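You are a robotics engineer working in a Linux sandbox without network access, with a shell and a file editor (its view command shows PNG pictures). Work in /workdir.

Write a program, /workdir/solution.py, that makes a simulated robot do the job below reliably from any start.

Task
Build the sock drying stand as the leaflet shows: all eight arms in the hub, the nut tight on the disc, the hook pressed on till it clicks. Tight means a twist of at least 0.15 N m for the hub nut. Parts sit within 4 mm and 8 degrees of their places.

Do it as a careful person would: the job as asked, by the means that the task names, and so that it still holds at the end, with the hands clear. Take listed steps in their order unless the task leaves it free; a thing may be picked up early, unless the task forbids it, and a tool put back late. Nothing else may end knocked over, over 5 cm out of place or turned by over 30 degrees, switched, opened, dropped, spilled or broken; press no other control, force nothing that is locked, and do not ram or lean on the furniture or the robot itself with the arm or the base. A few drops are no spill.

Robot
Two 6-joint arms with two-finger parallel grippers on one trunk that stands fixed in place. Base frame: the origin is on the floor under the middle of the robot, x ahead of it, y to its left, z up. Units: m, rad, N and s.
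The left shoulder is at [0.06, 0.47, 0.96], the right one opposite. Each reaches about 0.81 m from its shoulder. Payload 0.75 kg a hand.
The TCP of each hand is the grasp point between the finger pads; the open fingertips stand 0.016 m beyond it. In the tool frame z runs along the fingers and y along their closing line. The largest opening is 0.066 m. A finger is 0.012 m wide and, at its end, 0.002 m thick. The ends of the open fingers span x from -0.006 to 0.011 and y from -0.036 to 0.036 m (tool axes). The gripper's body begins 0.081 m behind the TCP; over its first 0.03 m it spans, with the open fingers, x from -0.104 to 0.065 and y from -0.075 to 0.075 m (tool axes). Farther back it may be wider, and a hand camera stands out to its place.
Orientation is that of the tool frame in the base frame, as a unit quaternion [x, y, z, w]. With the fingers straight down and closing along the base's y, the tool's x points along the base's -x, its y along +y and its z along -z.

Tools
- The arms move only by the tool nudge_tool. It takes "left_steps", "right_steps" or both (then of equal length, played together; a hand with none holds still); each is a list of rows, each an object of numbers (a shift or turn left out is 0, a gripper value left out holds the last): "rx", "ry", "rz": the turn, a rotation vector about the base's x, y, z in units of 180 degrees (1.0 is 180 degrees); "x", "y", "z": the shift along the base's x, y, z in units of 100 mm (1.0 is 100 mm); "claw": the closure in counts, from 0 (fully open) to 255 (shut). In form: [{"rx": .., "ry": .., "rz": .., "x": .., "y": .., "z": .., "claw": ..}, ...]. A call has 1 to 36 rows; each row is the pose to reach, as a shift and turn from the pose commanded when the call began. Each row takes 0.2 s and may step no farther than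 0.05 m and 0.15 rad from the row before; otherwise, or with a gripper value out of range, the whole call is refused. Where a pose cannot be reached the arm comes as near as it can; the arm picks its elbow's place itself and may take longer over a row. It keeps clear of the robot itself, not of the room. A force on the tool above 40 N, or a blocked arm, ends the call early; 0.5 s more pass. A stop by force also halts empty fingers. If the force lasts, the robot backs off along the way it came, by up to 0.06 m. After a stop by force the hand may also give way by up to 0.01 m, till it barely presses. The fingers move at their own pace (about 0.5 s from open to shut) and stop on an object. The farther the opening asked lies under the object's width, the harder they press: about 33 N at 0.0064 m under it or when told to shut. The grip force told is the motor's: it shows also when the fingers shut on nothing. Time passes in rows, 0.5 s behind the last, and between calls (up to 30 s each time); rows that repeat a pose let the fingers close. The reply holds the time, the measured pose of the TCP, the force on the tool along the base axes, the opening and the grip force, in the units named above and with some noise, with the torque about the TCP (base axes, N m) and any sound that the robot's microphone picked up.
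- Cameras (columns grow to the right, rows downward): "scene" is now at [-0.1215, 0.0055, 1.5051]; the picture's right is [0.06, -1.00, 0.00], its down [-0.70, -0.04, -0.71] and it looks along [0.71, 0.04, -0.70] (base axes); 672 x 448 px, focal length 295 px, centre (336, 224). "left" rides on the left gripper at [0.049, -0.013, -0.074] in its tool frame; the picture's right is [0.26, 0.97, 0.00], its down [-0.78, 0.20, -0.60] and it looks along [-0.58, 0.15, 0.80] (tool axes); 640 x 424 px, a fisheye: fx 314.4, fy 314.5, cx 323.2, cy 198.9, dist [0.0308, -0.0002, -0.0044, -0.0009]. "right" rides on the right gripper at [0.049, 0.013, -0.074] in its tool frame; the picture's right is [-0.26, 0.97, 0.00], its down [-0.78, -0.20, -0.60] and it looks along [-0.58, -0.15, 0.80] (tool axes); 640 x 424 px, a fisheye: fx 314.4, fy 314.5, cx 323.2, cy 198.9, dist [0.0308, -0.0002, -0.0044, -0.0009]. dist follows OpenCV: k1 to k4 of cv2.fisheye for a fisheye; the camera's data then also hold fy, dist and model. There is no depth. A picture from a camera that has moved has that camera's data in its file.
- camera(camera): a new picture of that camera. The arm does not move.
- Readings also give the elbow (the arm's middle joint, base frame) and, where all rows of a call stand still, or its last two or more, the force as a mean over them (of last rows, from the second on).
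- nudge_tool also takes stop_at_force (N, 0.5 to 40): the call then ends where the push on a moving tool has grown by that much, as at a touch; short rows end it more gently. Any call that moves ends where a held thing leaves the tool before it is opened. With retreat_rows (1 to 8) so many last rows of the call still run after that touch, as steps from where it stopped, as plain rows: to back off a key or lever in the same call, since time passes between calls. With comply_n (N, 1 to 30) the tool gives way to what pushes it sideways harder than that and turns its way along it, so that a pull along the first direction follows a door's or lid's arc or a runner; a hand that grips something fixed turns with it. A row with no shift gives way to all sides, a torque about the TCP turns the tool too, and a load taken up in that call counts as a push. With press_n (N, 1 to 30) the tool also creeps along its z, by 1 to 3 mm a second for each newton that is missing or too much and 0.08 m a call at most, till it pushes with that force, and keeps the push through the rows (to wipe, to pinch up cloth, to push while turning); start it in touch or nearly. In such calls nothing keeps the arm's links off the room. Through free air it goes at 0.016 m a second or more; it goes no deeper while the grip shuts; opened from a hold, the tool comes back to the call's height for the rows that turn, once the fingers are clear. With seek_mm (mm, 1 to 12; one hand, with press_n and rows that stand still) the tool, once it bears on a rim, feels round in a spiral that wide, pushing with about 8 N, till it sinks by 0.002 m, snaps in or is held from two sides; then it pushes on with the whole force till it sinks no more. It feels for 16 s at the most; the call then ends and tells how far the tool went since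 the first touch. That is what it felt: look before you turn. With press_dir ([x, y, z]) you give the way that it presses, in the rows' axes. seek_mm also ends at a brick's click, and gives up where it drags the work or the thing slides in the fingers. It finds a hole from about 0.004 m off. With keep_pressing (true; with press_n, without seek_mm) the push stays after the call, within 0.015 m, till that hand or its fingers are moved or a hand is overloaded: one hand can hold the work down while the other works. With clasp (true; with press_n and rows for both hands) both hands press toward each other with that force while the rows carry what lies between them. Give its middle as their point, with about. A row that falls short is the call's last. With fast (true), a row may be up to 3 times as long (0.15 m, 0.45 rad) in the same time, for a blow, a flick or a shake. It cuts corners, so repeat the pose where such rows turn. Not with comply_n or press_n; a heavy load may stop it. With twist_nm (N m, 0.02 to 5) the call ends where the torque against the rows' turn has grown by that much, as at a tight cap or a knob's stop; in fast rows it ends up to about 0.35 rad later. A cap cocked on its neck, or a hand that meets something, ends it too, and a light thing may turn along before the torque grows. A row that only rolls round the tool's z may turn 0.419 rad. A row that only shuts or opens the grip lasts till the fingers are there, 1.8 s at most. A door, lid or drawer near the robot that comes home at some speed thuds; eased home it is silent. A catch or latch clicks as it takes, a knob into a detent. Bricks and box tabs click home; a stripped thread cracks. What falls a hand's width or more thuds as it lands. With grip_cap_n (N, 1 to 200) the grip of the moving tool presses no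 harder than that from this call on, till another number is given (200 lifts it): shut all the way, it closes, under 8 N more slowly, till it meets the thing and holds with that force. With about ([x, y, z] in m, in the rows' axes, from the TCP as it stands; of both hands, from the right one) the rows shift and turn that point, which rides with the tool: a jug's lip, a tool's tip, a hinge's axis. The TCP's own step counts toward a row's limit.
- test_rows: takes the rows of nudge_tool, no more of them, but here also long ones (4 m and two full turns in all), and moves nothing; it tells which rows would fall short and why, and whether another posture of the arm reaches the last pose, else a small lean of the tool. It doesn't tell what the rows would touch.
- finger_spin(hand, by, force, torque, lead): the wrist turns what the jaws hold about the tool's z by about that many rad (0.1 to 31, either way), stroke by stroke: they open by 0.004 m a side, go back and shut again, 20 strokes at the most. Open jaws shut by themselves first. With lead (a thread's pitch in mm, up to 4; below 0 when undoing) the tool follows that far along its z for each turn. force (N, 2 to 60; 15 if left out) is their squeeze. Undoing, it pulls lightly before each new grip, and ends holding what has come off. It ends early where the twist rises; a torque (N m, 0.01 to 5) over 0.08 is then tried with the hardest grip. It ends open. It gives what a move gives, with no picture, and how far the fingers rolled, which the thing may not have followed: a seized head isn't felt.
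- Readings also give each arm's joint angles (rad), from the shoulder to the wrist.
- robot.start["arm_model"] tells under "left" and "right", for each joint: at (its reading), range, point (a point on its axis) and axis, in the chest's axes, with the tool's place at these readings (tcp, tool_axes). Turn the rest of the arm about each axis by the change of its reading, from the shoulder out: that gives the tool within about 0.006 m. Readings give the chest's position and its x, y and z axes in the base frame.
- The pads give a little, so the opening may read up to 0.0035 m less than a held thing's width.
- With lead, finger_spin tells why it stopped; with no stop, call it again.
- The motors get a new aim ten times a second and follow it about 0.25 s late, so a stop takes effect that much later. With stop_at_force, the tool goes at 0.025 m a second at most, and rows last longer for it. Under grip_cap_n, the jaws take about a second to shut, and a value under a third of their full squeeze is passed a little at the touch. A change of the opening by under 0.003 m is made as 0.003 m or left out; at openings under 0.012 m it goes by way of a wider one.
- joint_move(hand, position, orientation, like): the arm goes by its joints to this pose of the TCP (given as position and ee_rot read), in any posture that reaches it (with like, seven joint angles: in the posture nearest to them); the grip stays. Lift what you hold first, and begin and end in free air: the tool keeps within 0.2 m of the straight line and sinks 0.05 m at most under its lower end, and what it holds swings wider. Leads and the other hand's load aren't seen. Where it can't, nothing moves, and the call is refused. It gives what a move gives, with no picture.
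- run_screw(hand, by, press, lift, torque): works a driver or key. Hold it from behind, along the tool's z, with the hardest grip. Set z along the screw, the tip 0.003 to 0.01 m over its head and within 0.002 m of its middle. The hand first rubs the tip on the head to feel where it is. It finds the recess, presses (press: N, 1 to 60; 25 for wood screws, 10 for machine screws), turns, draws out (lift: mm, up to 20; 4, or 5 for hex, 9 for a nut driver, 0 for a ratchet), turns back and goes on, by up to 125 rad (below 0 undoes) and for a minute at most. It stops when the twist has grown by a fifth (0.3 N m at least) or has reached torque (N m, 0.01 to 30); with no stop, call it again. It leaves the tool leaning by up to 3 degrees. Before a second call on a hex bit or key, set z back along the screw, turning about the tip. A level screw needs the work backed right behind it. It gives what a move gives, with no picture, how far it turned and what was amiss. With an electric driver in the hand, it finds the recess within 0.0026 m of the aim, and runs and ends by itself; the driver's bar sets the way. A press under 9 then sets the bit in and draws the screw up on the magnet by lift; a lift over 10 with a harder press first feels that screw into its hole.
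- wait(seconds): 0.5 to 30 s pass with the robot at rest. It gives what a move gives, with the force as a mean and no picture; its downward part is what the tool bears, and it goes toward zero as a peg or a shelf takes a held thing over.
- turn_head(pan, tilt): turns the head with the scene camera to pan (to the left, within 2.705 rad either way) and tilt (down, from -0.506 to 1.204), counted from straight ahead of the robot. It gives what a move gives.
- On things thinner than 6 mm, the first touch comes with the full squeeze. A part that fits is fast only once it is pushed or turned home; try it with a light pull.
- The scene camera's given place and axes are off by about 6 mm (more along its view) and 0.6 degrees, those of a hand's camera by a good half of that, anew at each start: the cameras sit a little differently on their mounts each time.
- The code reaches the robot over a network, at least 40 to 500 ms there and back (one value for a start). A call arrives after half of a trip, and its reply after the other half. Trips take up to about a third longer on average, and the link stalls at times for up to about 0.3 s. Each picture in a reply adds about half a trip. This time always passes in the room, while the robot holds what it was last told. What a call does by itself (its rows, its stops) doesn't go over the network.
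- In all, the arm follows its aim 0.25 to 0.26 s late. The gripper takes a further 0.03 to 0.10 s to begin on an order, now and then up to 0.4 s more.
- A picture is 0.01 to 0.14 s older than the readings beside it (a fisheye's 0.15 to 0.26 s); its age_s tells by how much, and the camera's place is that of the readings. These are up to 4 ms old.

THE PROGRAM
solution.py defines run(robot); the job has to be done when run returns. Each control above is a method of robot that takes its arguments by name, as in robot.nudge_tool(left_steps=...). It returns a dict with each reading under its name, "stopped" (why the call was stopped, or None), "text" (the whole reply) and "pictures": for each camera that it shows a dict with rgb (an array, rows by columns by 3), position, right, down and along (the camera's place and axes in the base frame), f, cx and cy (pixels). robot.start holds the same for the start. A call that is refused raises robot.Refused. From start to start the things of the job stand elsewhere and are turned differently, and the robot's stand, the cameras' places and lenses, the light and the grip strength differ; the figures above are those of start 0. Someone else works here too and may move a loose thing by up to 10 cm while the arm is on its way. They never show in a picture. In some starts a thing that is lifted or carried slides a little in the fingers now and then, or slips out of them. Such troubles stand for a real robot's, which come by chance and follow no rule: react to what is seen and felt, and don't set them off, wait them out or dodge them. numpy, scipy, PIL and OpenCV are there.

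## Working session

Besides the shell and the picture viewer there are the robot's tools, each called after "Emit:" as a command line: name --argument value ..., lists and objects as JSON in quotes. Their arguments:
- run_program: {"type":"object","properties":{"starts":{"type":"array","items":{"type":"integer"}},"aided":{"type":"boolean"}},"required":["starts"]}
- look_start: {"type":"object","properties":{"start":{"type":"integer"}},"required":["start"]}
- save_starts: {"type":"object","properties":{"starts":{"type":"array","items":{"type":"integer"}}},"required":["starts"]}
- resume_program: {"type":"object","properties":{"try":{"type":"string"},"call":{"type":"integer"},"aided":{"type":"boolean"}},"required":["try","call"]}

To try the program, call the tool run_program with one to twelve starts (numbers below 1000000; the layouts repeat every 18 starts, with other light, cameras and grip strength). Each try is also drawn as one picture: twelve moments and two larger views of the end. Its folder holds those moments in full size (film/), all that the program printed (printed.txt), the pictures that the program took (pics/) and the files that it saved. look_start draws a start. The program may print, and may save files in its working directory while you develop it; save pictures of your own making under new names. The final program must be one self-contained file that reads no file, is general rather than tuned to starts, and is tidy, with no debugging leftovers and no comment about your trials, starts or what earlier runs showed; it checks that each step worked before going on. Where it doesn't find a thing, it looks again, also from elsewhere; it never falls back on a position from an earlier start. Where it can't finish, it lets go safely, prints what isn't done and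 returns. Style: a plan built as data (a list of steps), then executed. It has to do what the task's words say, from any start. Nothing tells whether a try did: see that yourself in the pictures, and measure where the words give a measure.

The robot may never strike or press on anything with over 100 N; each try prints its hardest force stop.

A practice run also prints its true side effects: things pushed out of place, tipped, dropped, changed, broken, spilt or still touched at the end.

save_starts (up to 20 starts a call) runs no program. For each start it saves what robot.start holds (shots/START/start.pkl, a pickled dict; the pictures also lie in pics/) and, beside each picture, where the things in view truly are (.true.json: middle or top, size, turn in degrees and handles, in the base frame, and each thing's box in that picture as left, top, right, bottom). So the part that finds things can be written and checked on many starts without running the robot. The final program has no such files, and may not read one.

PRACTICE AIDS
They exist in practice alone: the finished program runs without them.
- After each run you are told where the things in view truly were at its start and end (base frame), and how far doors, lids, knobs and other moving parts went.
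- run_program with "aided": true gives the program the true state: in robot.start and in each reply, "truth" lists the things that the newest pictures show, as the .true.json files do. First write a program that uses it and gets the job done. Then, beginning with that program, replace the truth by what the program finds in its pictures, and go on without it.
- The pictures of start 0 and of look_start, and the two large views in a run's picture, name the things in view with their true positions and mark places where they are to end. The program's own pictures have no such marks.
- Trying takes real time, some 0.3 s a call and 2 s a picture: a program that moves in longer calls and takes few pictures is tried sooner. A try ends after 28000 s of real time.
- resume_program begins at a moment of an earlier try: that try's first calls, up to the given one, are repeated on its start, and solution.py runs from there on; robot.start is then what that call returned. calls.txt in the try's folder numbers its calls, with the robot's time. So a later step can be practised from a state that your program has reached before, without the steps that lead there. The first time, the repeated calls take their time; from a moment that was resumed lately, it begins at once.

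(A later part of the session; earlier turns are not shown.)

```bash
cd /workdir && cat src/60_moves* src/90_plan*
```

```text
# ---------------------------------------------------------------- getting about

DOWN = np.diag([-1.0, 1, -1, 1])


def attitude(azimuth, lean=0.0, roll=0.0):
    """The tool's axes with the fingers down, then leant so that they point toward the azimuth."""
    return turn("z", azimuth) @ turn("y", -lean) @ DOWN @ turn("z", roll)


def beside_shoulder(arm, ahead, inward, up, azimuth, lean, roll):
    """A tool pose from the shoulder, mirrored for the right arm (m and degrees)."""
    side = np.sign(arm.shoulder_read[1, 3])
    return arm.shoulder_read @ shift(ahead, -side * inward, up) @ attitude(*DEG * np.r_[side * azimuth, lean, side * roll])


def sweep(change):
    """About how far the hand moves with this change of the joint angles."""
    return np.linalg.norm(change * [0.55, 0.55, 0.45, 0.25, 0.25, 0.13], axis=-1)


RETREATS = [(0.05, 1, 0), (0.1, 0.95, 0), (0.17, 0.85, 0), (0.26, 0.7, 0), (0.34, 0.55, 0), (0.05, 0.7, 0),
            (0.16, 0.55, 0), (0.005, 0.8, 0), (0.005, 1, 0.2), (0.005, 1, -0.2), (0.17, 0.85, 0.25), (0.17, 0.85, -0.25)]
PARKED = (0.21, -0.12, 0.14, 30, 0, 0)
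GLANCES = [(0.30, -0.04, 0.11, -25, 22, 0), (0.40, 0.03, 0.04, -60, 30, 0), (0.34, -0.03, 0.04, -120, 30, -60),
           (0.19, 0.42, 0.04, -90, 20, -100), (0.24, 0.22, 0.04, -40, 35, -80), (0.36, 0.37, 0.06, -40, 35, -25),
           (0.30, 0.35, 0.03, 0, -15, 0), (0.39, 0.17, 0.03, -30, -15, 0), (0.16, 0.29, 0.16, -10, 20, -10),
           (0.45, 0.08, 0.07, -10, 5, 10), (0.38, 0.17, 0.12, -10, 25, 30), (0.34, 0.25, 0.09, -30, 10, 60),
           (0.42, 0.11, 0.04, 0, 35, 95), (0.28, 0.22, 0.04, 80, 30, 110)]


class Mover:
    """Moves the arms about the bench without touching anything, and looks for things."""

    def __init__(self, robot):
        self.rig = Rig(robot)
        self.arms = list(self.rig.arms.values())
        self.bench = Bench(self.rig)
        self.looked_from = []

    def other(self, arm):
        return self.arms[1 - self.arms.index(arm)]

    def get_bearings(self):
        """Looks at the room from many sides, well above the table, to calibrate the robot and find the things."""
        def go(arm, place):
            arm.play(arm.aims([arm.solve(beside_shoulder(arm, *place))]), 0.24)

        for arm in self.arms:
            q = arm.joints()
            arm.jump(np.r_[q[0], q[1] - 0.2, q[2:] + [0.1, 0, 0.1, 0]])
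            go(arm, PARKED)
        views = []
        for pan, tilt in ((0.35, 0.75), (-0.35, 0.75), (0, 0.85)):
            self.rig.call("turn_head", pan=pan, tilt=tilt)
            views.append(self.rig.look("scene"))
        for arm in self.arms:
            for place in GLANCES:
                go(arm, place)
                views.append(self.rig.look(arm.side))
            go(arm, PARKED)
        agreeing = self.rig.calibrate(views)
        dbg('agree', agreeing, *[fmt(np.r_[a.offset, between(a.mount_read, a.mount), between(a.shoulder_read, a.shoulder)] * 1e3, '%.0f') + ';' for a in self.arms])
        if np.median(agreeing) < 30:
            raise Failure("the pictures do not agree with each other")
        self.bench.survey(views)
        if self.bench.the(RACK).pose is None:
            self.seek(self.bench.the(RACK))

    def room(self, arm, q, opening, others, enough=0.03):
        """How clear the arm and its load are at these joint angles."""
        *hand, forearm, upper = arm.bodies(q, opening)
        hand += self.bench.load(arm, q)
        return self.bench.room(hand + [forearm], others, clearance(hand, [upper], enough))

    def route(self, arm, goal, width, berth):
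        """The postures of a clear way to the goal, or None: straight through the joints, or over what is between."""
        start = arm.joints()
        others = self.bench.bodies() + self.other(arm).bodies() + self.bench.load(self.other(arm))
        ends = [(q, self.room(arm, q, width, others)) for q in (start, goal)]
        stops = np.array([start, goal] + self.retreats(arm, start) + self.retreats(arm, goal))

        @functools.cache
        def clear(a, b):
            for q in np.linspace(stops[a], stops[b], int(sweep(stops[b] - stops[a]) / 0.025) + 2)[1:]:
                need = min([0.028] + [gap - 2 * MM + 0.12 * max(sweep(q - end) - 0.05, 0) for end, gap in ends])
                if self.room(arm, q, width, others) < min(need, berth * need):
                    return False
            return True

        lengths = sweep(stops[:, None] - stops) + 0.02
        while True:
            toward = shortest_path(lengths, indices=1, return_predecessors=True)[1]
            if toward[0] < 0:
                return None
            route = [0]
            while route[-1] != 1:
                route.append(toward[route[-1]])
            blocked = next((leg for leg in itertools.pairwise(route) if not clear(*leg)), None)
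            if blocked is None:
                dbg('   travel', arm.side, route, fmt(goal, '%.2f'), 'room', fmt([e[1] * 1e3 for e in ends], '%.0f'), berth)
                return list(stops[route[1:]])
            lengths[blocked] = lengths[blocked[::-1]] = np.inf

    def travel(self, arm, T, opening=None):
        """Brings the tool to a pose by a clear way, if it can one that gives everything a wide berth."""
        goal, width = arm.reach(T), max(arm.opening(), opening or 0)
        route = next(filter(None, (self.route(arm, goal, width, berth) for berth in (1, 0.7, 0.35))), None)
        if not route:
            raise Failure(f"the {arm.side} arm has no clear way")
        arm.trim = np.zeros(6)
        arm.play(arm.aims(route), 0.16 if arm.held else 0.22, opening)

    @staticmethod
    def retreats(arm, q):
        """Postures with the wrist higher, nearer or more to a side than at q, and the hand turned much the same way."""
        wrist = forward(np.eye(4), q)[1][4]
        postures = []
        for rise, share, swing in RETREATS:
            radius = max(share * np.linalg.norm(wrist[:2]), 0.2)
            raised = backward(np.eye(4), shift(radius, 0, wrist[2] + rise + HAND))
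            posture = np.r_[q[0] + swing, raised[1:3], q[3], q[4] + np.cos(q[3]) * np.sum(q[1:3] - raised[1:3]), q[5]]
            if np.isfinite(posture).all():
                postures.append(np.clip(posture, *(arm.limits.T + arm.offset + [[0.03], [-0.03]])))
        return postures

    def park(self, arm):
        T = beside_shoulder(arm, *PARKED)
        if np.linalg.norm(between(arm.tool(), T)) > 0.1:
            self.travel(arm, T, None if arm.held else OPEN)
        if not arm.in_step:
            arm.jump(arm.solve(T))

    def viewpoints(self, arm, point, elevations, distances, keep_from=(), across=np.zeros(3), dip=0.25):
        """Tool poses, the best first, from which the hand's camera sees the point, if it can across a direction.

        The line of sight dips toward the fingers. Places that have been looked from in this step come later."""
        sight = unit([-dip, -6 * arm.mount[1, 3], 1])
        sideways = unit(np.cross(sight, [1, 0, 0]))
        eye_to_tool = inverse(pose(arm.mount[:3, 3], np.c_[np.cross(sideways, sight), sideways, sight]))
        ways = list(itertools.product(range(0, 360, 15), enumerate(elevations), enumerate(distances), range(0, 360, 60)))
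        poses = np.array([pose(point) @ attitude(azimuth * DEG, (90 - elevation) * DEG, roll * DEG) @ shift(z=-distance)
                          for azimuth, (_, elevation), (_, distance), roll in ways]) @ eye_to_tool
        joints = backward(arm.shoulder, poses)
        costs = (arm.strain(poses) + [0.4 * way[1][0] + 0.3 * way[2][0] for way in ways]
                 + 0.25 * np.nan_to_num(np.abs(joints - arm.joints()).max(1)) + (poses[:, :3, :3] @ sight @ across) ** 2
                 + 0.3 * sum(np.linalg.norm(poses[:, :3, 3] - place, axis=1) < 0.06 for place in self.looked_from))
        busy = self.other(arm).bodies() + list(keep_from)
        others = self.bench.bodies() + busy + self.bench.load(self.other(arm))
        screens = [(shape, T, 0) for shape, T in others]
        for k in np.argsort(costs)[:np.isfinite(costs).sum()]:
            eye = apply(poses[k], arm.mount[:3, 3])
            near = point[None] + 0.045 * unit(eye - point)
            if not hidden(near, eye, screens, 3 * MM).any() and self.room(arm, joints[k], OPEN, others) > 0.025:
                yield poses[k]

    def watch(self, arm, point, elevations=(60, 45, 75, 30), distances=(0.17, 0.22, 0.3), **wishes):
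        """Points an empty hand's camera at the point. Tells whether it could."""
        for T in itertools.islice(self.viewpoints(arm, point, elevations, distances, **wishes), 0, 12, 4):
            try:
                self.looked_from.append(T[:3, 3])
                self.travel(arm, T, OPEN)
                return True
            except Failure as failure:
                print(f"Looking from elsewhere, as {failure}.")
        return False

    def nearer_arm(self, point):
        return min(self.arms, key=lambda arm: np.linalg.norm(point - arm.shoulder[:3, 3]) + bool(arm.held))

    def inspect(self, thing, spread, arm=None, **wishes):
        """Takes a close look at a thing. Tells whether it is about where it should be."""
        arm = arm or self.nearer_arm(thing.middle)
        self.park(self.other(arm))
        return self.watch(arm, thing.middle, **wishes) and self.bench.refit(thing, [self.rig.look(arm.side)], spread)

    def seek(self, thing):
        """Looks for a thing that is not where it was: first round that place, then all over the table."""
        height, views = self.bench.height, []
        spots = [np.array([x, y, height]) for x in (0.34, 0.56) for y in (-0.42, -0.16, 0.1, 0.36)]
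        last_pose = thing.last_pose if thing.pose is None else thing.pose
        if last_pose is not None:
            last_seen = apply(last_pose, thing.kind.shape.ball[0])
            spots.sort(key=lambda spot: np.linalg.norm(spot - last_seen))
            spots.insert(0, np.r_[last_seen[:2], height])
        for spot in spots:
            arm = self.nearer_arm(spot)
            self.park(self.other(arm))
            eyes, aimed = [], spot + 0.06 * thing.fitted * UP
            for T in self.viewpoints(arm, aimed, (62, 50, 75), (0.3, 0.36, 0.24), dip=0.5):
                eye = apply(T, arm.mount[:3, 3])
                if all(np.linalg.norm(eye - other) > 0.15 for other in eyes):
                    eyes.append(eye)
                    self.looked_from.append(T[:3, 3])
                    self.travel(arm, T, OPEN)
                    views.append(self.rig.look(arm.side))
                if len(eyes) == 3:
                    break
            if eyes and self.bench.find_near(thing, views, spot, SURE):
                return
        if not any(self.bench.find_near(thing, views, spot, FOUND + 0.05) for spot in spots):
            raise Failure(f"the {thing.kind.name} is nowhere to be seen")


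# ---------------------------------------------------------------- the plan

PLAN = [
    ("find the parts", Builder.get_bearings),
    ("place the foot", Builder.place_foot),
    ("pole into the foot", Builder.mount, POLE_IN_FOOT),
    ("hub onto the pole", Builder.mount, HUB_ON_POLE),
    ("order the pockets", Builder.order_pockets),
    *((f"arm {number} into the hub", Builder.mount, joint) for number, joint in enumerate(ARM_IN_HUB, 1)),
    ("disc onto the hub", Builder.mount, DISC_ON_HUB),
    ("nut tight on the disc", Builder.mount, NUT_ON_STUD, Builder.tighten),
    ("hook pressed on till it clicks", Builder.mount, HOOK_ON_PIN, Builder.press_on),
]
LAST_STEP = ("hands clear", Builder.clear_hands)
TRIES = 12


def carry_out(builder, name, action, *arguments):
    """Does a step, and does it anew where it fails. Tells whether it got done."""
    dbg('STEP', name)
    for failures in range(TRIES):
        try:
            if failures:
                builder.recover(empty_handed=failures % 3 == 0)
            action(builder, *arguments)
            dbg(mark(''.join(name.split()[:1 + name.startswith('arm')])) or '')
            return True
        except Exception as failure:
            dbg('CRASH', traceback.format_exc()) if not isinstance(failure, Failure) else 0
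            print(f"Trouble with '{name}': {failure}.")
            dbg(mark(f'fail{len(LOG)}') or '')
    return False


def run(robot):
    builder = Builder(robot)
    undone = list(itertools.dropwhile(lambda step: carry_out(builder, *step), PLAN))
    if not carry_out(builder, *LAST_STEP):
        undone.append(LAST_STEP)
    print("Not done: " + "; ".join(step[0] for step in undone) if undone else "The stand is built.")
```

```bash
cd /workdir && cat src/70_building*
```

```text
# ---------------------------------------------------------------- building the stand

@dataclasses.dataclass(eq=False)
class Joint:
    """How a part goes onto the stand.

    Its seats are the poses in the base at which it comes to rest, all equally good. Its tip meets the base depth
    above a seat. The other hand watches from one of the elevations (degrees)."""
    part: Kind
    base: Kind
    seats: list
    depth: float
    force: float
    elevations: tuple = (10, 20, 0, 30)
    tip: tuple = (0, 0, 0)

    @property
    def rise(self):
        """How high over a seat the part arrives: so that it is clear of the base even if it has slid in the fingers."""
        return self.depth + {POLE: 0.04, HUB: 0.028}.get(self.part, 0.018)


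def turned(T, count):
    return [T @ turn("z", 2 * np.pi * k / count) for k in range(count)]


def turn_doubt(thing):
    """How far a look may change the turn of a part on the stand. The pole's is not to be told from the side."""
    return 0.005 if thing.kind is POLE else 0.05


POLE_IN_FOOT = Joint(POLE, FOOT, turned(shift(z=0.016), 4), 0.045, 22, (35, 25, 45, 15))
HUB_ON_POLE = Joint(HUB, POLE, turned(shift(z=0.112), 4), 0.038, 22, (0, -10, 10, -20, 20))
POCKETS = [turn("z", angle * DEG) @ shift(0.0194, 0, 0.0614) for angle in (135, 225, 45, 315, 180, 90, 270, 0)]
ARM_IN_HUB = [Joint(PEG_ARM, HUB, [pocket], 0.017, 12, (20, 30, 10, 40), (0, 0, -0.017)) for pocket in POCKETS]
DISC_ON_HUB = Joint(DISC, HUB, turned(shift(z=0.076), 24), 0.021, 6)
NUT_ON_STUD = Joint(NUT, DISC, turned(shift(z=0.0166), 24), 0.004, 3)
HOOK_ON_PIN = Joint(HOOK, NUT, turned(shift(z=0.0206), 24), 0.0076, 4)
PRESSING_GRIPS = (grips((0, 0, 20), 6, (0, 180), range(-20, 21, 5), 15, lambda lean: (lean / 30) ** 2, (-3, 0, 3))
                  + [dataclasses.replace(grip, cost=grip.cost + 2) for grip in GRIPS[HOOK] if grip.pose[2, 2] < -0.6])
EASY_REACH = 0.525
PITCH = 1.25 * MM
TIGHT = 0.26


class Builder(Handler):
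    """Puts the stand together."""

    def working_spot(self):
        """Where to slide the foot next: into easy reach of the arm at the rack, and as near as can be to the other."""
        bench, foot, rack = self.bench, self.bench.the(FOOT), self.bench.the(RACK)
        here = foot.pose[:3, 3]
        spots = np.vstack([here, self.free_spots(foot, 0.083, overhang=0.035)[0]])
        way = here + np.linspace(0, 1, 12)[:, None, None] * (spots - here)
        near = self.nearer_arm(rack.middle)
        own, other = (np.linalg.norm((spots - arm.shoulder[:3, 3])[:, :2], axis=1) for arm in (near, self.other(near)))
        cost = (8 * np.maximum(own - EASY_REACH, 0) + np.maximum(other - EASY_REACH, 0)
                + 4 * np.maximum(0.08 - bench.inset(spots), 0) + 2 * np.maximum(0.3 - spots[:, 0], 0)
                + 0.15 * np.linalg.norm(spots - here, axis=1))
        for thing in bench.things:
            if thing is not foot and thing.pose is not None and not self.carrier(thing):
                gaps = footprint_gap(thing.kind.shape, thing.pose, way)
                wanted = 0.11 if thing.kind in (RACK, BOARD, PEG_ARM) else 0.21
                cost += 2 * np.maximum(wanted - gaps[-1], 0) + 10 * (gaps.min(0) < min(0.083, gaps[0, 0] - MM))
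        return spots[cost.argmin()] if cost.min() < cost[0] - 0.09 else None

    def place_foot(self):
        """Slides the foot, which is too heavy to lift, to where the arms can work on it."""
        foot = self.bench.the(FOOT)
        for _ in range(6):
            if foot.pose is None:
                self.seek(foot)
            spot = self.working_spot()
            dbg('foot from', fmt(foot.pose[:3, 3] * 1e3), 'to', spot, [np.linalg.norm((foot.middle - a.shoulder[:3, 3])[:2]).round(3) for a in self.arms])
            if spot is None:
                foot.holder = FOOT
                return
            self.recover(empty_handed=True)
            way = spot - foot.pose[:3, 3]
            outward = spot - self.nearer_arm(self.bench.the(RACK).middle).shoulder[:3, 3]
            twist = wrapped(heading(outward) + np.pi / 8 - heading(foot.pose[:3, 0]), np.pi / 4)
            choices = [dataclasses.replace(grip, cost=2 - 2 * (unit(way) @ (foot.pose @ grip.pose)[:3, 1]) ** 2)
                       for grip in GRIPS[FOOT]]
            sites = [self.site(foot, [T], 0, choices) for T in (foot.pose, nudged(foot.pose, np.r_[way, twist * UP]))]
            carry = best_carry(*sites)
            if not carry:
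                raise Failure("no grip suits the foot")
            arm, grip = self.arms[carry[1]], choices[carry[2]]
            self.grasp(arm, foot, grip)
            way = spot - foot.pose[:3, 3]
            self.drag(arm, way * min(1, 0.13 / (1 + grip.cost) / np.linalg.norm(way)), twist)
            self.let_go(arm)
            foot.pose = shift(*foot.pose[:2, 3], self.bench.height) @ turn("z", heading(foot.pose[:3, 0]))
            if not self.inspect(foot, [9 * MM, 9 * MM, MM, 0.004, 0.004, 0.15], arm):
                foot.lose()
        raise Failure("the foot does not slide to its place")

    @staticmethod
    def drag(arm, way, twist):
        """Draws the held thing along the table, with as much pull as it takes."""
        start, whole, pull = arm.tool(), np.r_[way[:2], 0, twist * UP], 12.0
        for _ in range(25):
            here = arm.tool()[:3, 3]
            left = (start[:3, 3] + whole[:3] - here) * [1, 1, 0]
            if np.linalg.norm(left) < 0.01 or left @ way < 0 or pull > 30:
                return
            stride = min(0.035, 0.8 * np.linalg.norm(left))
            T = nudged(start, whole * np.clip(1 - (np.linalg.norm(left) - stride) / np.linalg.norm(way), 0, 1))
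            T[:2, 3] = (here + stride * unit(left))[:2]
            arm.glide(T, 0.09, pull * unit(left))
            lag = stride - (arm.tool()[:3, 3] - here) @ unit(left)
            dbg('   drag', '%.1f' % pull, fmt(left * 1e3), 'lag %.1f' % (lag * 1e3), fmt(between(T, arm.tool()) * 1e3), arm.reading('ft_force'), arm.opening())
            pull += np.clip(300 * lag, -4, 4) + 1.4 * (lag > 0.8 * stride)

    def seek(self, thing):
        """A part that was last seen on the stand may have moved with it, so then the stand is sought first."""
        foot = self.bench.the(FOOT)
        stand = [(part.kind.shape, part.pose) for part in self.bench.things if part.fitted]
        if not thing.fitted and thing.last_pose is not None and clearance([(thing.kind.shape, thing.last_pose)], stand) < 0.01:
            place = inverse(foot.pose) @ thing.last_pose
            super().seek(foot)
            thing.pose = foot.pose @ place
            if self.inspect(thing, [2 * MM, 2 * MM, 4 * MM, 0.04, 0.04, turn_doubt(thing)], elevations=(20, 30, 45)):
                return
            thing.lose()
        super().seek(thing)

    def see_joint(self, arm, joint, watched, doubt=1.0):
        """Finds the held part and the part that is to take it, from the carrying hand's view and the other hand's."""
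        views = [self.rig.look(arm.side), *watched]
        for view in views:
            view.stray = 2 * MM if view in watched else 0.2 * MM
        for view, stray in zip(views, self.see_hold(arm, views).strays):
            view.pose, view.stray = pose(-stray) @ view.pose, 0.3 * MM
        base = self.bench.the(joint.base)
        mouth = pose(apply(base.pose @ joint.seats[0], np.add(joint.tip, joint.depth * UP)))
        spread = doubt * np.array([1.8 * MM, 1.8 * MM, 1.4 * MM, 0.008, 0.008, turn_doubt(base)])
        if not self.bench.refit(base, views, spread, mouth):
            self.seek(base)
            raise Failure(f"the {base.kind.name} is not where it was")

    def see_socket(self, arm):
        """Shows the other hand the hub from below: its top does not tell how the square socket is turned."""
        helper, pole = self.other(arm), self.bench.the(POLE)
        spot = pole.middle + 0.21 * UP + 0.12 * unit((arm.shoulder[:3, 3] - pole.middle) * [1, 1, 0])
        poses = turned(pose(spot), 24)
        self.park(helper)
        self.travel(arm, poses[self.best_place(arm, poses, 0)] @ inverse(arm.hold))
        if self.watch(helper, spot, (-35, -28, -20)):
            view, held = self.rig.look(helper.side), arm.tool() @ arm.hold
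            whole = fit(HUB.shape, held, [3 * MM] * 3 + [0.05, 0.05, 0.01], [view])
            socket = max((fit(HUB_SOCKET, T, [0.3 * MM] * 3 + [0.005, 0.005, 0.08], [view], (), T, 1)
                          for T in turned(whole.pose, 48)[:12]), key=lambda found: found.merit)
            twist = wrapped(heading((inverse(held) @ socket.pose)[:3, 0]), np.pi / 2)
            dbg('   socket', 'm %.2f %.2f' % (whole.merit, socket.merit), '%.1f' % (twist / DEG))
            if socket.merit > FOUND - 0.1 and abs(twist) > 3 * DEG:
                arm.hold = arm.hold @ turn("z", twist)

    def watch_seat(self, arm, joint, seat, across):
        """Has the other hand look at a seat, if it can across a direction. Returns its view in a list, if there is one."""
        T, helper = self.bench.the(joint.base).pose @ seat, self.other(arm)
        lowest = arm.bodies(arm.reach(T @ inverse(arm.hold)), jaw_gap(arm.opening()))
        found = self.watch(helper, apply(T, joint.tip) + joint.depth * UP, joint.elevations, keep_from=lowest, across=across)
        return [self.rig.look(helper.side)] if found else []

    def line_up(self, arm, joint):
        """Brings the held part just over a seat. Returns that seat, and the other hand if that watches.

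        An arm hides little from the hand that carries it; the other parts are watched from two sides."""
        def hover(gap):
            return base.pose @ seat @ shift(z=joint.depth + gap) @ inverse(arm.hold)

        base = self.bench.the(joint.base)
        seat = joint.seats[self.best_place(arm, [base.pose @ seat for seat in joint.seats], joint.rise)]
        self.park(self.other(arm))
        self.travel(arm, hover(joint.rise - joint.depth))
        watched = self.watch_seat(arm, joint, seat, (base.pose @ seat)[:3, 0] * (joint.part is PEG_ARM))
        self.see_joint(arm, joint, watched)
        arm.glide(hover(0.009), 0.05)
        arm.settle(hover(0.005), (1.5 * MM, 2 * MM, 0.02), apply(arm.hold, joint.tip), 3)
        watched = [self.rig.look(view.camera) for view in watched]
        if watched and joint.part is not PEG_ARM:
            watched += self.watch_seat(arm, joint, seat, 2 * unit((base.middle - watched[0].pose[:3, 3]) * [1, 1, 0]))
        self.see_joint(arm, joint, watched, 0.35 * max(len(watched), 1))
        arm.settle(hover(0.002), (0.5 * MM, 1.2 * MM, 0.015), apply(arm.hold, joint.tip), 4)
        return seat, self.other(arm) if watched else None

    @staticmethod
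    def feel_in(arm, joint, home):
        """Lowers the part and, while it stands on the rim, slides it about under a light push. Tells whether it sank."""
        def place():
            return between(rim, arm.tool() @ tip)

        tip = pose(apply(arm.hold, joint.tip))
        rim = pose((home @ tip)[:3, 3] + joint.depth * UP, arm.tool()[:3, :3])
        aim, push, slides, top = np.zeros(6), 0.0, 0, -0.6 * MM
        while slides < 16:
            height = place()[2]
            aim[2] = height - (MM if push else 3 * MM)
            arm.hop(*arm.aims([arm.reach(nudged(rim, aim) @ inverse(tip))], -push * UP))
            dbg('      feel', fmt(1e3 * aim[:2]), '|', fmt(1e3 * place()), arm.reading('ft_force'))
            if place()[2] < top - min(3 * MM, 0.5 * joint.depth):
                return True
            if place()[2] > height - 0.8 * MM:
                slides, push, top = slides + 1, 2.0, max(top, min(place()[2], 0.5 * MM))
                aim = np.sqrt(slides) * np.r_[MM * np.cos(2.4 * slides), MM * np.sin(2.4 * slides), 0, 0, 0,
                                              0.014 * (-1) ** slides * (len(joint.seats) < 8)]
            elif push:
                aim[:2] = place()[:2]
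        return False

    @staticmethod
    def push_home(arm, joint, home):
        """Guides the part down, and pushes and rocks it where it sticks. Tells how far it stays over its seat."""
        def height():
            return arm.tool()[2, 3] - home[2, 3]

        push, stuck = 1.0, 0
        while height() > (2 * MM if stuck else 0.5 * MM) and stuck < 5:
            before = height()
            rock = min(stuck, 2) * MM * np.array([np.cos(2.4 * stuck), np.sin(2.4 * stuck)])
            arm.press(shift(*rock, max(before - (0.004 if stuck else 0.015), -MM)) @ home, push, 0.04)
            dbg('      push', push, fmt(1e3 * between(home, arm.tool())), arm.reading('ft_force'))
            if before - height() < 1.5 * MM:
                push, stuck = push + joint.force / 4, stuck + 1
        return height()

    def order_pockets(self):
        """Counts the hub's pockets so that the one toward the rack is filled last."""
        hub = self.bench.the(HUB)
        toward = heading(apply(inverse(hub.pose), self.bench.the(RACK).middle))
        hub.pose = hub.pose @ turn("z", toward - wrapped(toward, np.pi / 4))

    def part_for(self, joint):
        """The part for a joint. Of the arms: one near the stand that leaves a handy arm for each later pocket.

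        An arm of the rack is not handy once one of the hub hangs over it."""
        base = self.bench.the(joint.base)
        parts = [thing for thing in self.bench.things if thing.kind is joint.part and not thing.fitted]
        for thing in [base] + parts:
            if thing.pose is None:
                self.seek(thing)
        at_hand = [thing for thing in parts if thing.holder is None]
        if at_hand or len(parts) == 1:
            return (at_hand + parts)[0]
        liking = np.array([grip.cost for grip in GRIPS[joint.part]])[:, None]
        sources = [self.source(thing).costs + liking for thing in parts]
        lifted = [(PEG_ARM.shape, shift(z=pull_out(thing)) @ thing.pose) for thing in parts]
        mounted, costs = [(PEG_ARM.shape, base.pose @ pocket) for pocket in POCKETS], []
        for k in range(ARM_IN_HUB.index(joint), len(POCKETS)):
            end = self.site(parts[0], [base.pose @ POCKETS[k]], joint.rise).costs
            costs.append(np.array([min(np.min(source + end), 9) + 3 * (clearance([body], mounted[:k]) < 0.025)
                                   for source, body in zip(sources, lifted)]))
        costs[0] += [2 * np.linalg.norm(thing.middle - base.middle) for thing in parts]
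        return parts[linear_sum_assignment(costs)[1][0]]

    def insert(self, thing, joint):
        """Fetches the part, sets it into a seat and lets it go. Then it looks how the part sits."""
        base = self.bench.the(joint.base)
        if joint.base is FOOT:
            self.place_foot()
        arm = self.carrier(thing) or self.fetch(thing, [base.pose @ seat for seat in joint.seats], joint.rise)
        if joint.part is HUB:
            self.see_socket(arm)
        seat, helper = self.line_up(arm, joint)
        home = base.pose @ seat @ inverse(arm.hold)
        if not self.feel_in(arm, joint, home):
            if joint.part is HUB:
                arm.hold = arm.hold @ turn("z", np.pi / 4)
            raise Failure(f"the {joint.part.name} does not find its way in")
        if self.push_home(arm, joint, home) > max(joint.depth / 2, 4 * MM):
            raise Failure(f"the {joint.part.name} sticks")
        self.let_go(arm)
        self.see_seat(thing, base, (arm, helper))

    def see_seat(self, thing, base, hands):
        """Finds a part that has been let go, and the one under it."""
        views = [self.rig.look(hand.side) for hand in hands if hand]
        self.bench.refit(base, views, [1.5 * MM] * 3 + [0.006, 0.006, 0.6 * turn_doubt(base)])
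        snug = [1.5 * MM] * 3 + [0.03, 0.03, 0.6 * turn_doubt(thing)]
        loose = [2 * MM, 2 * MM, 8 * MM, 0.08, 0.08, 1.6 * turn_doubt(thing)]
        if not self.bench.refit(thing, views, snug, thing.pose, wider=loose):
            thing.lose()
            self.seek(thing)

    def sits(self, thing, joint):
        """Tells whether the part, as last seen, rests in a seat."""
        T = inverse(self.bench.the(joint.base).pose @ joint.seats[0]) @ thing.pose
        dbg('   sits', fmt(1e3 * between(np.eye(4), T))) if abs(T[2, 3]) < 0.05 else 0
        return (not self.carrier(thing) and np.linalg.norm(T[:2, 3]) < 5 * MM and T[2, 3] < 3 * MM
                and angle_between(T[:3, 2], UP) < 9 * DEG)

    def mount(self, joint, fasten=None):
        thing = self.part_for(joint)
        if not self.sits(thing, joint):
            self.insert(thing, joint)
        if not self.sits(thing, joint):
            raise Failure(f"the {joint.part.name} does not sit right")
        if fasten:
            fasten(self, thing)
        if joint.part is PEG_ARM:
            thing.pose = self.bench.the(joint.base).pose @ joint.seats[0]
        thing.holder, self.rig.sounds, self.looked_from = FOOT, "", []

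    def wrench_grip(self, nut):
        """The arm and the grip, from as straight above as can be, that leave the wrist half a turn to go."""
        options = []
        for arm, lean in itertools.product(self.arms, range(0, 19, 2)):
            azimuth = heading(nut.middle - arm.shoulder[:3, 3])
            roll = wrapped(azimuth - heading(nut.pose[:3, 0]), np.pi / 4) - np.pi / 2
            T = pose(apply(nut.pose, 0.01 * UP)) @ attitude(azimuth, lean * DEG, roll) @ shift(z=-0.01)
            cost = arm.strain(np.array([T, T @ shift(z=-STAND_OFF)])).max() + (lean / 6) ** 2
            options.append((cost, arm, inverse(nut.pose) @ T))
        _, arm, T = min(options, key=lambda option: option[0])
        return arm, Grip(T, 0.029, 0, T)

    def tighten(self, nut):
        """Runs the nut down by half turns of the wrist, till the twist twice reaches TIGHT beyond the wrist's friction.

        The open fingers go back a little higher, so that they do not scrape on the disc."""
        def roll(aim, sixteenths):
            arm.hop(aim + sixteenths * np.pi / 16 * np.eye(6)[5])
            return -arm.reading("wrist_torque") @ arm.tool()[:3, 2]

        def over(T):
            return arm.aims([arm.reach(shift(z=4 * MM) @ T)])

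        def gap():
            return nut.pose[2, 3] - disc.pose[2, 3] - 0.0096

        def gripping():
            return abs(arm.opening() - grip.width) < 5 * MM

        disc, (arm, grip) = self.bench.the(DISC), self.wrench_grip(nut)
        start = self.approach(arm, nut, grip)
        friction, twists, tight = np.median([roll(arm.aim, 1) for _ in range(3)]), [0.0], False
        for _ in range(20):
            arm.hop(*over(start))
            arm.settle(start, (0.8 * MM, 1.2 * MM, 0.02), 0.01 * UP, 4)
            if np.linalg.norm(between(arm.tool(), start)[:3]) > 6 * MM:
                break
            arm.grip(0)
            aim, rolled = arm.aim + arm.flex(arm.joints(), -2 * UP * (gap() > 3 * MM)), 0
            while rolled < 16 and gripping() and not tight:
                runs_freely = len(twists) > 1 and twists[-1] < 0.4 * TIGHT
                rolled = min(rolled + (1 if not runs_freely else 2 if gap() < MM else 4), 16)
                twists.append(roll(aim, rolled) - friction)
                tight = sorted(twists[-3:])[-2] >= TIGHT and gripping()
                dbg('      roll', rolled, '%.2f' % twists[-1], fmt(1e3 * between(start, arm.tool())[:3]), arm.opening(), arm.reading('ft_force'))
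            dbg('   stroke', _, rolled, '%.2f %.2f' % (friction, twists[-1]), arm.opening())
            sunk = shift(z=-np.clip(gap(), 0, PITCH * rolled / 32))
            start, nut.pose = sunk @ start, sunk @ nut.pose @ turn("z", -rolled * np.pi / 16)
            if tight or not gripping():
                break
            arm.play([arm.aim] + over(arm.tool()), opening=0.044)
        self.let_go(arm, grip.width)
        self.watch(arm, nut.pose[:3, 3], (15, 25, 35, 45))
        self.see_seat(nut, disc, [arm])
        dbg('   gap %.1f' % (1e3 * gap()))
        if not tight or abs(gap()) > 2 * MM:
            raise Failure("the nut is not tight on the disc")
        print(f"The nut is on the disc, with a twist of about {twists[-1]:.2f} N m.")

    def press_on(self, hook):
        """Takes the hook from above, if it can with the fingertips on its sleeve, and bears down harder till it clicks."""
        def clicked():
            since_it_came_off = self.rig.sounds.split("pop")[-1]
            return "snap" in since_it_came_off or "click" in since_it_came_off

        if clicked():
            return
        site = self.site(hook, [hook.pose], 0, PRESSING_GRIPS)
        carry = best_carry(site, site)
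        if not carry:
            raise Failure("no grip suits the hook")
        arm = self.arms[carry[1]]
        self.grasp(arm, hook, site.choices[carry[2]])
        q = arm.joints()
        for push in range(6, 48, 3):
            arm.play(arm.aims([q], -push * UP))
            dbg('   press', push, fmt(1e3 * between(arm.tool(q), arm.tool())), arm.reading('ft_force'))
            if clicked() or arm.reading("ft_force")[2] > 36:
                break
        arm.relax()
        self.let_go(arm)
        if not clicked():
            raise Failure("the hook has not clicked")
```

```bash
cd /workdir && cat src/40_search*
```

```text
# ---------------------------------------------------------------- searching the table

CELL, LAYER = 3 * MM, 6 * MM
WORK_AREA = np.array([[0.15, -0.72], [0.93, 0.66]])
PAIRS = np.triu_indices(3)


def screened(view, screens, step=8):
    """Which pixels show nothing of the table, since they lie outside the lens or on one of the screens."""
    rows, columns = view.rgb.shape[:2]
    pixels = np.stack(np.meshgrid(np.arange(columns // step), np.arange(rows // step)), -1) * step + (step - 1) / 2
    far = apply(view.pose, 2 * view.rays(pixels)).reshape(-1, 3)
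    blind = hidden(far, view.pose[:3, 3], screens, 3 * MM).reshape(pixels.shape[:2]) | ~view.shows(pixels)
    return cv2.resize(blind.astype(np.float32), (columns, rows)) > 0.2


def edge_directions(view):
    """A picture at half size of which directions in space the edges allow, and of where it shows the room."""
    x, y = (1e-4 * slope.astype(np.float32) for slope in view.slopes)
    xx, xy, yy = (cv2.GaussianBlur((a * b).mean(2), (0, 0), 1.3)[::2, ::2] for a, b in ((x, x), (x, y), (y, y)))
    clear = ~screened(view, view.screens)[::2, ::2]
    strength = clear * np.hypot(xx - yy, 2 * xy) / (xx + yy + FAINT ** 2)
    angle = np.arctan2(2 * xy, xx - yy) / 2
    pixels = 2.0 * np.stack(np.meshgrid(*map(np.arange, xx.shape[::-1])), -1)
    ray = view.rays(pixels) @ view.pose[:3, :3].T
    across = unit(view.rays(pixels + np.stack([np.cos(angle), np.sin(angle)], -1)) @ view.pose[:3, :3].T - ray)
    along = np.cross(ray, across)
    i, j = PAIRS
    tensor = strength[..., None] * (along[..., i] * along[..., j] - across[..., i] * across[..., j])
    return tensor[..., :3].astype(np.float32), np.dstack([tensor[..., 3:], clear]).astype(np.float32)


def template(shape, count=70):
    """Some of the edge samples that are seen from above: points and directions."""
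    samples = []
    for eye in circle(0.2, 0.33, 5) + shape.ball[0]:
        points = outline(shape.edges, eye)
        samples.append(np.c_[points, shape.edges[:, 3:6]][~shape.blocks(points, eye, -0.15 * MM)])
    samples = np.vstack(samples)
    return np.random.default_rng(0).permutation(samples[samples[:, 2] < 0.16])[:count]


class Relief:
    """The edges that the views agree on, in level layers over an area."""

    def __init__(self, views, area=WORK_AREA):
        self.views, self.origin = views, area[0]
        self.size = np.ceil((area[1] - area[0]) / CELL / 4).astype(int) * 4
        self.cells = np.stack(np.meshgrid(*map(np.arange, self.size), indexing="ij"), -1) * CELL + self.origin
        self.pictures = [edge_directions(view) for view in views]
        self.layers, self.explained, self.on_table = {}, np.zeros((0, 3)), np.ones(self.size, bool)

    def overlays(self, z):
        """For each view: the pixel of each cell at this height, and how well the view resolves it."""
        x, y = ((np.arange(-1, n // 4 + 1) * 4 + 1.5) * CELL + start for n, start in zip(self.size, self.origin))
        points = np.stack(np.broadcast_arrays(x[:, None], y, z), -1)
        for view in self.views:
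            distance = np.linalg.norm(points - view.pose[:3, 3], axis=2)
            coarse = np.dstack([view.project(points), np.minimum(0.3 / distance, 1) ** 2]).astype(np.float32)
            fine = cv2.resize(coarse, None, fx=4, fy=4)[4:-4, 4:-4]
            yield fine[..., :2].copy(), fine[..., 2:]

    def layer(self, number):
        if number not in self.layers:
            total = 0
            for halves, (pixels, weight) in zip(self.pictures, self.overlays(number * LAYER)):
                total += weight * np.dstack([cv2.remap(half, pixels / 2, None, cv2.INTER_LINEAR) for half in halves])
            self.layers[number] = total[..., :6] / (total[..., 6:] + 0.08)
            self.erase(number, self.explained)
        return self.layers[number]

    def erase(self, number, points):
        marks = np.zeros(self.size + 2, np.uint8)
        cells = (points[np.abs(points[:, 2] - number * LAYER) < 2.5 * LAYER, :2] - self.origin) / CELL
        marks[tuple(np.clip(np.rint(cells).astype(int) + 1, 0, self.size + 1).T)] = 1
        self.layers[number][cv2.dilate(marks[1:-1, 1:-1], np.ones((5, 5), np.uint8)) > 0] *= 0.2

    def explain(self, shape, T):
        """Takes out the edges of a thing that has been found."""
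        points = apply(T, shape.edges[:, :3])
        self.explained = np.vstack([self.explained, points])
        for number in self.layers:
            self.erase(number, points)

    def rate(self, samples, T):
        """How well a template at this pose, shifted to each cell, matches the edges."""
        rating = np.zeros(self.size, np.float32)
        cells = np.rint(apply(T, samples[:, :3]) / [CELL, CELL, LAYER]).astype(int)
        for (i, j, k), direction in zip(cells, samples[:, 3:] @ T[:3, :3].T):
            form = (np.outer(direction, direction) * (2 - np.eye(3)))[PAIRS].astype(np.float32)
            here, there = (tuple(slice(max(0, s * d), max(0, n + s * d)) for d, n in zip((i, j), self.size))
                           for s in (-1, 1))
            rating[here] += self.layer(int(k))[there] @ form
        return rating * self.on_table / len(samples)

    def guesses(self, kind, rest, heights, places=3, each=3):
        """Likely poses of a thing that rests this way at one of these heights: a few at each of a few places."""
        period = 2 * np.pi / (max(kind.sides, 1) if rest[2, 2] > 0.99 else 1)
        turns = int(period * min(kind.shape.ball[1], 0.1) / (6 * MM)) + 2 if kind.sides else 1
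        samples, peaks, groups = template(kind.shape.at(rest)), [], []
        for z, yaw in itertools.product(heights, np.arange(turns) * period / turns):
            rating = self.rate(samples, shift(z=z) @ turn("z", yaw))
            for _ in range(places):
                _, best, _, cell = cv2.minMaxLoc(rating)
                peaks.append((best, self.origin + CELL * np.array(cell[::-1]), z, yaw))
                cv2.circle(rating, cell, 8, -1, -1)
        for _, where, z, yaw in sorted(peaks, key=lambda peak: -peak[0]):
            if len(groups) < places and all(np.linalg.norm(where - centre) >= 0.024 for centre, _ in groups):
                groups.append((where, []))
            for centre, yaws in groups:
                apart = all(abs(wrapped(yaw - other, period)) > period / 5 for other in yaws)
                if np.linalg.norm(where - centre) < 0.024 and len(yaws) < each and apart:
                    yaws.append(yaw)
                    yield shift(*where, z) @ turn("z", yaw) @ rest

    def table_top(self, z, spot):
        """The outline of the table, by the colour that it has around this spot."""
        votes, total = np.zeros(self.size), np.zeros(self.size)
        ring = np.abs(np.linalg.norm(self.cells - spot[:2], axis=2) - 0.13) < 0.04
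        for view, (pixels, weight) in zip(self.views, self.overlays(z)):
            colour = np.log(cv2.remap(cv2.blur(view.rgb, (3, 3)), pixels, None, cv2.INTER_LINEAR) + 10.0)
            seen = cv2.remap(1 - screened(view, view.screens).astype(np.uint8), pixels, None, cv2.INTER_NEAREST) > 0
            if (seen & ring).sum() > 0.3 * ring.sum():
                change = colour - np.median(colour[seen & ring], 0)
                votes += weight[..., 0] * seen * (change.std(2) < 0.07) * (change.mean(2) > -0.45)
                total += weight[..., 0] * seen
        bare = cv2.morphologyEx((votes > 0.6 * total).astype(np.uint8), cv2.MORPH_OPEN, np.ones((7, 7), np.uint8))
        patches = cv2.connectedComponents(bare)[1]
        points = self.cells[patches == np.bincount(patches[bare > 0]).argmax()]
        return points[ConvexHull(points).vertices]


def best_views(views, point, count=7):
    """The nearest views that show this point."""
    showing = [view for view in views if view.shows(view.project(point), 15)
               and not hidden(point[None], view.pose[:3, 3], view.screens)[0]]
    return sorted(showing, key=lambda view: np.linalg.norm(view.pose[:3, 3] - point))[:count]


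def is_teal(rgb):
    red, green, blue = np.moveaxis(rgb, -1, 0).astype(float)
    return (green > 1.16 * red + 5) & (blue > 1.02 * red)


def teal_share(kind, T, views, screens):
    """How much of the thing's first solid looks teal. Where little of it is seen, it has the benefit of the doubt."""
    hull = kind.shape.hulls[0]
    mixes = np.random.default_rng(0).dirichlet(np.full(len(hull), 3 / len(hull)), 40)
    points, marks = apply(T, mixes @ hull), [np.full(4, kind.teal)]
    for view in views:
        pixels = view.project(points)
        seen = view.shows(pixels) & ~hidden(points, view.pose[:3, 3], view.screens + list(screens))
        marks.append(is_teal(view.rgb[tuple(np.rint(pixels[seen]).astype(int).T[::-1])]))
    return np.concatenate(marks).mean()


def evenness(shape, T, views, screens):
    """From 0, where only one side of the shape lies on edges, as it would on any straight line, to 1."""
    weaker, both = 0.0, 1e-9
    for probe in (Probe(shape, T, view, screens, 4) for view in views):
        if probe.count > 5:
            offsets, found = probe.pixels - probe.pixels.mean(0), probe.weight * probe.match(np.zeros(6), 0.8)[0]
            side = offsets @ np.linalg.svd(offsets, full_matrices=False)[2][1] > 0
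            weaker, both = weaker + min(found[side].sum(), found[~side].sum()), both + found.sum()
    return 2 * weaker / both


def fallen_arm_guesses(relief, height, others):
    """Likely poses of an arm that lies anyhow: along the longest teal streak that the other things do not explain."""
    steps = [np.arange(0, extent, 4 * MM) for extent in (*relief.size * CELL, 0.23)]
    points = np.stack(np.meshgrid(*steps), -1).reshape(-1, 3) + [*relief.origin, height + 3 * MM]
    known = [(shape, T, 0) for shape, T in others if shape in (PEG_ARM.shape, NUT.shape)]
    votes = np.zeros(len(points))
    for view in relief.views:
        marks = np.where(is_teal(view.rgb), 1, -0.7) * ~screened(view, view.screens) * ~screened(view, known, 2)
        pixels = view.project(points)
        seen = view.shows(pixels)
        votes[seen] += marks[tuple(np.rint(pixels[seen]).astype(int).T[::-1])]
    points = points[votes > max(1.5, 0.6 * votes.max())]
    if len(points) < 25:
        return []
    streaks = [points[(np.linalg.norm(np.cross(points - a, unit(b - a)), axis=1) < 8 * MM)
                      & (np.linalg.norm(points - (a + b) / 2, axis=1) < 0.08 * (np.linalg.norm(b - a) > 0.02))]
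               for a, b in np.random.default_rng(0).choice(points, (300, 2))]
    streak = max(streaks + [points[:3]], key=len)
    middle = streak.mean(0)
    axes = np.linalg.svd(streak - middle, full_matrices=False)[2].T
    poses = [pose(middle, axes * np.linalg.det(axes)) @ turn("z", end) @ turn("x", roll * DEG) @ shift(-along * MM, 0, -7 * MM)
             for end in (0, np.pi) for roll in range(0, 360, 15) for along in range(36, 85, 8)]
    poses = [T for T in poses if apply(T, PEG_ARM.shape.corners)[:, 2].min() > height - 0.01]
    return ranked(PEG_ARM.shape, poses, best_views(relief.views, middle, 4), [(*body, 0) for body in others])[:8]


def search(kind, relief, heights, others):
    """The best fit of a thing that rests somewhere in the relief, clear of the other things."""
    screens = [(shape, T, -0.5 * MM) for shape, T in others]
    middle, radius = kind.shape.ball
    lean = min(0.1, 0.1 * (0.04 / radius) ** 2)
    spread, tries = [3 * MM] * 3 + [lean, lean, 5 * MM / radius if kind.sides else 0.001], 3
    best, guesses = Fit(None), itertools.chain(*(relief.guesses(kind, rest, heights) for rest in kind.rests))
    if kind is POLE:
        spread, tries = [8 * MM] * 3 + [0.08, 0.08, 0.12], 8
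    if kind is PEG_ARM:
        spread, guesses = [4 * MM] * 3 + [0.1] * 3, fallen_arm_guesses(relief, heights[0], others)
    for T in guesses:
        if clearance([(kind.shape, T)], others, 0) < -9.5 * MM:
            continue
        views = best_views(relief.views, apply(T, middle))
        found = fit(kind.shape, T, spread, views, screens, tries=tries)
        if (found.merit > best.merit and found.support > 600 * radius
                and (teal_share(kind, found.pose, views, screens) > 0.5) == kind.teal
                and evenness(kind.shape, found.pose, views, screens) > 0.4):
            best = found
    return best


def look_alike(kind, T, views, screens):
    """The best fit among the poses that look much like T: slid along the thing's length, or turned about its axis."""
    changes = [np.eye(4)]
    if kind in (PEG_ARM, POLE):
        changes += [pose(np.eye(3)[2 * (kind is POLE)] * slide * MM) for slide in range(-60, 61, 3)]
    if kind.sides > 1:
        changes += [turn("z", angle * DEG) for angle in range(-180 // kind.sides, 180 // kind.sides, 5)]
    likely = ranked(kind.shape, [T @ change for change in changes], views, screens)[:3]
    return max((fit(kind.shape, T, [1.5 * MM] * 3 + [0.04] * 3, views, screens, tries=1) for T in likely),
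               key=lambda found: found.merit)
```

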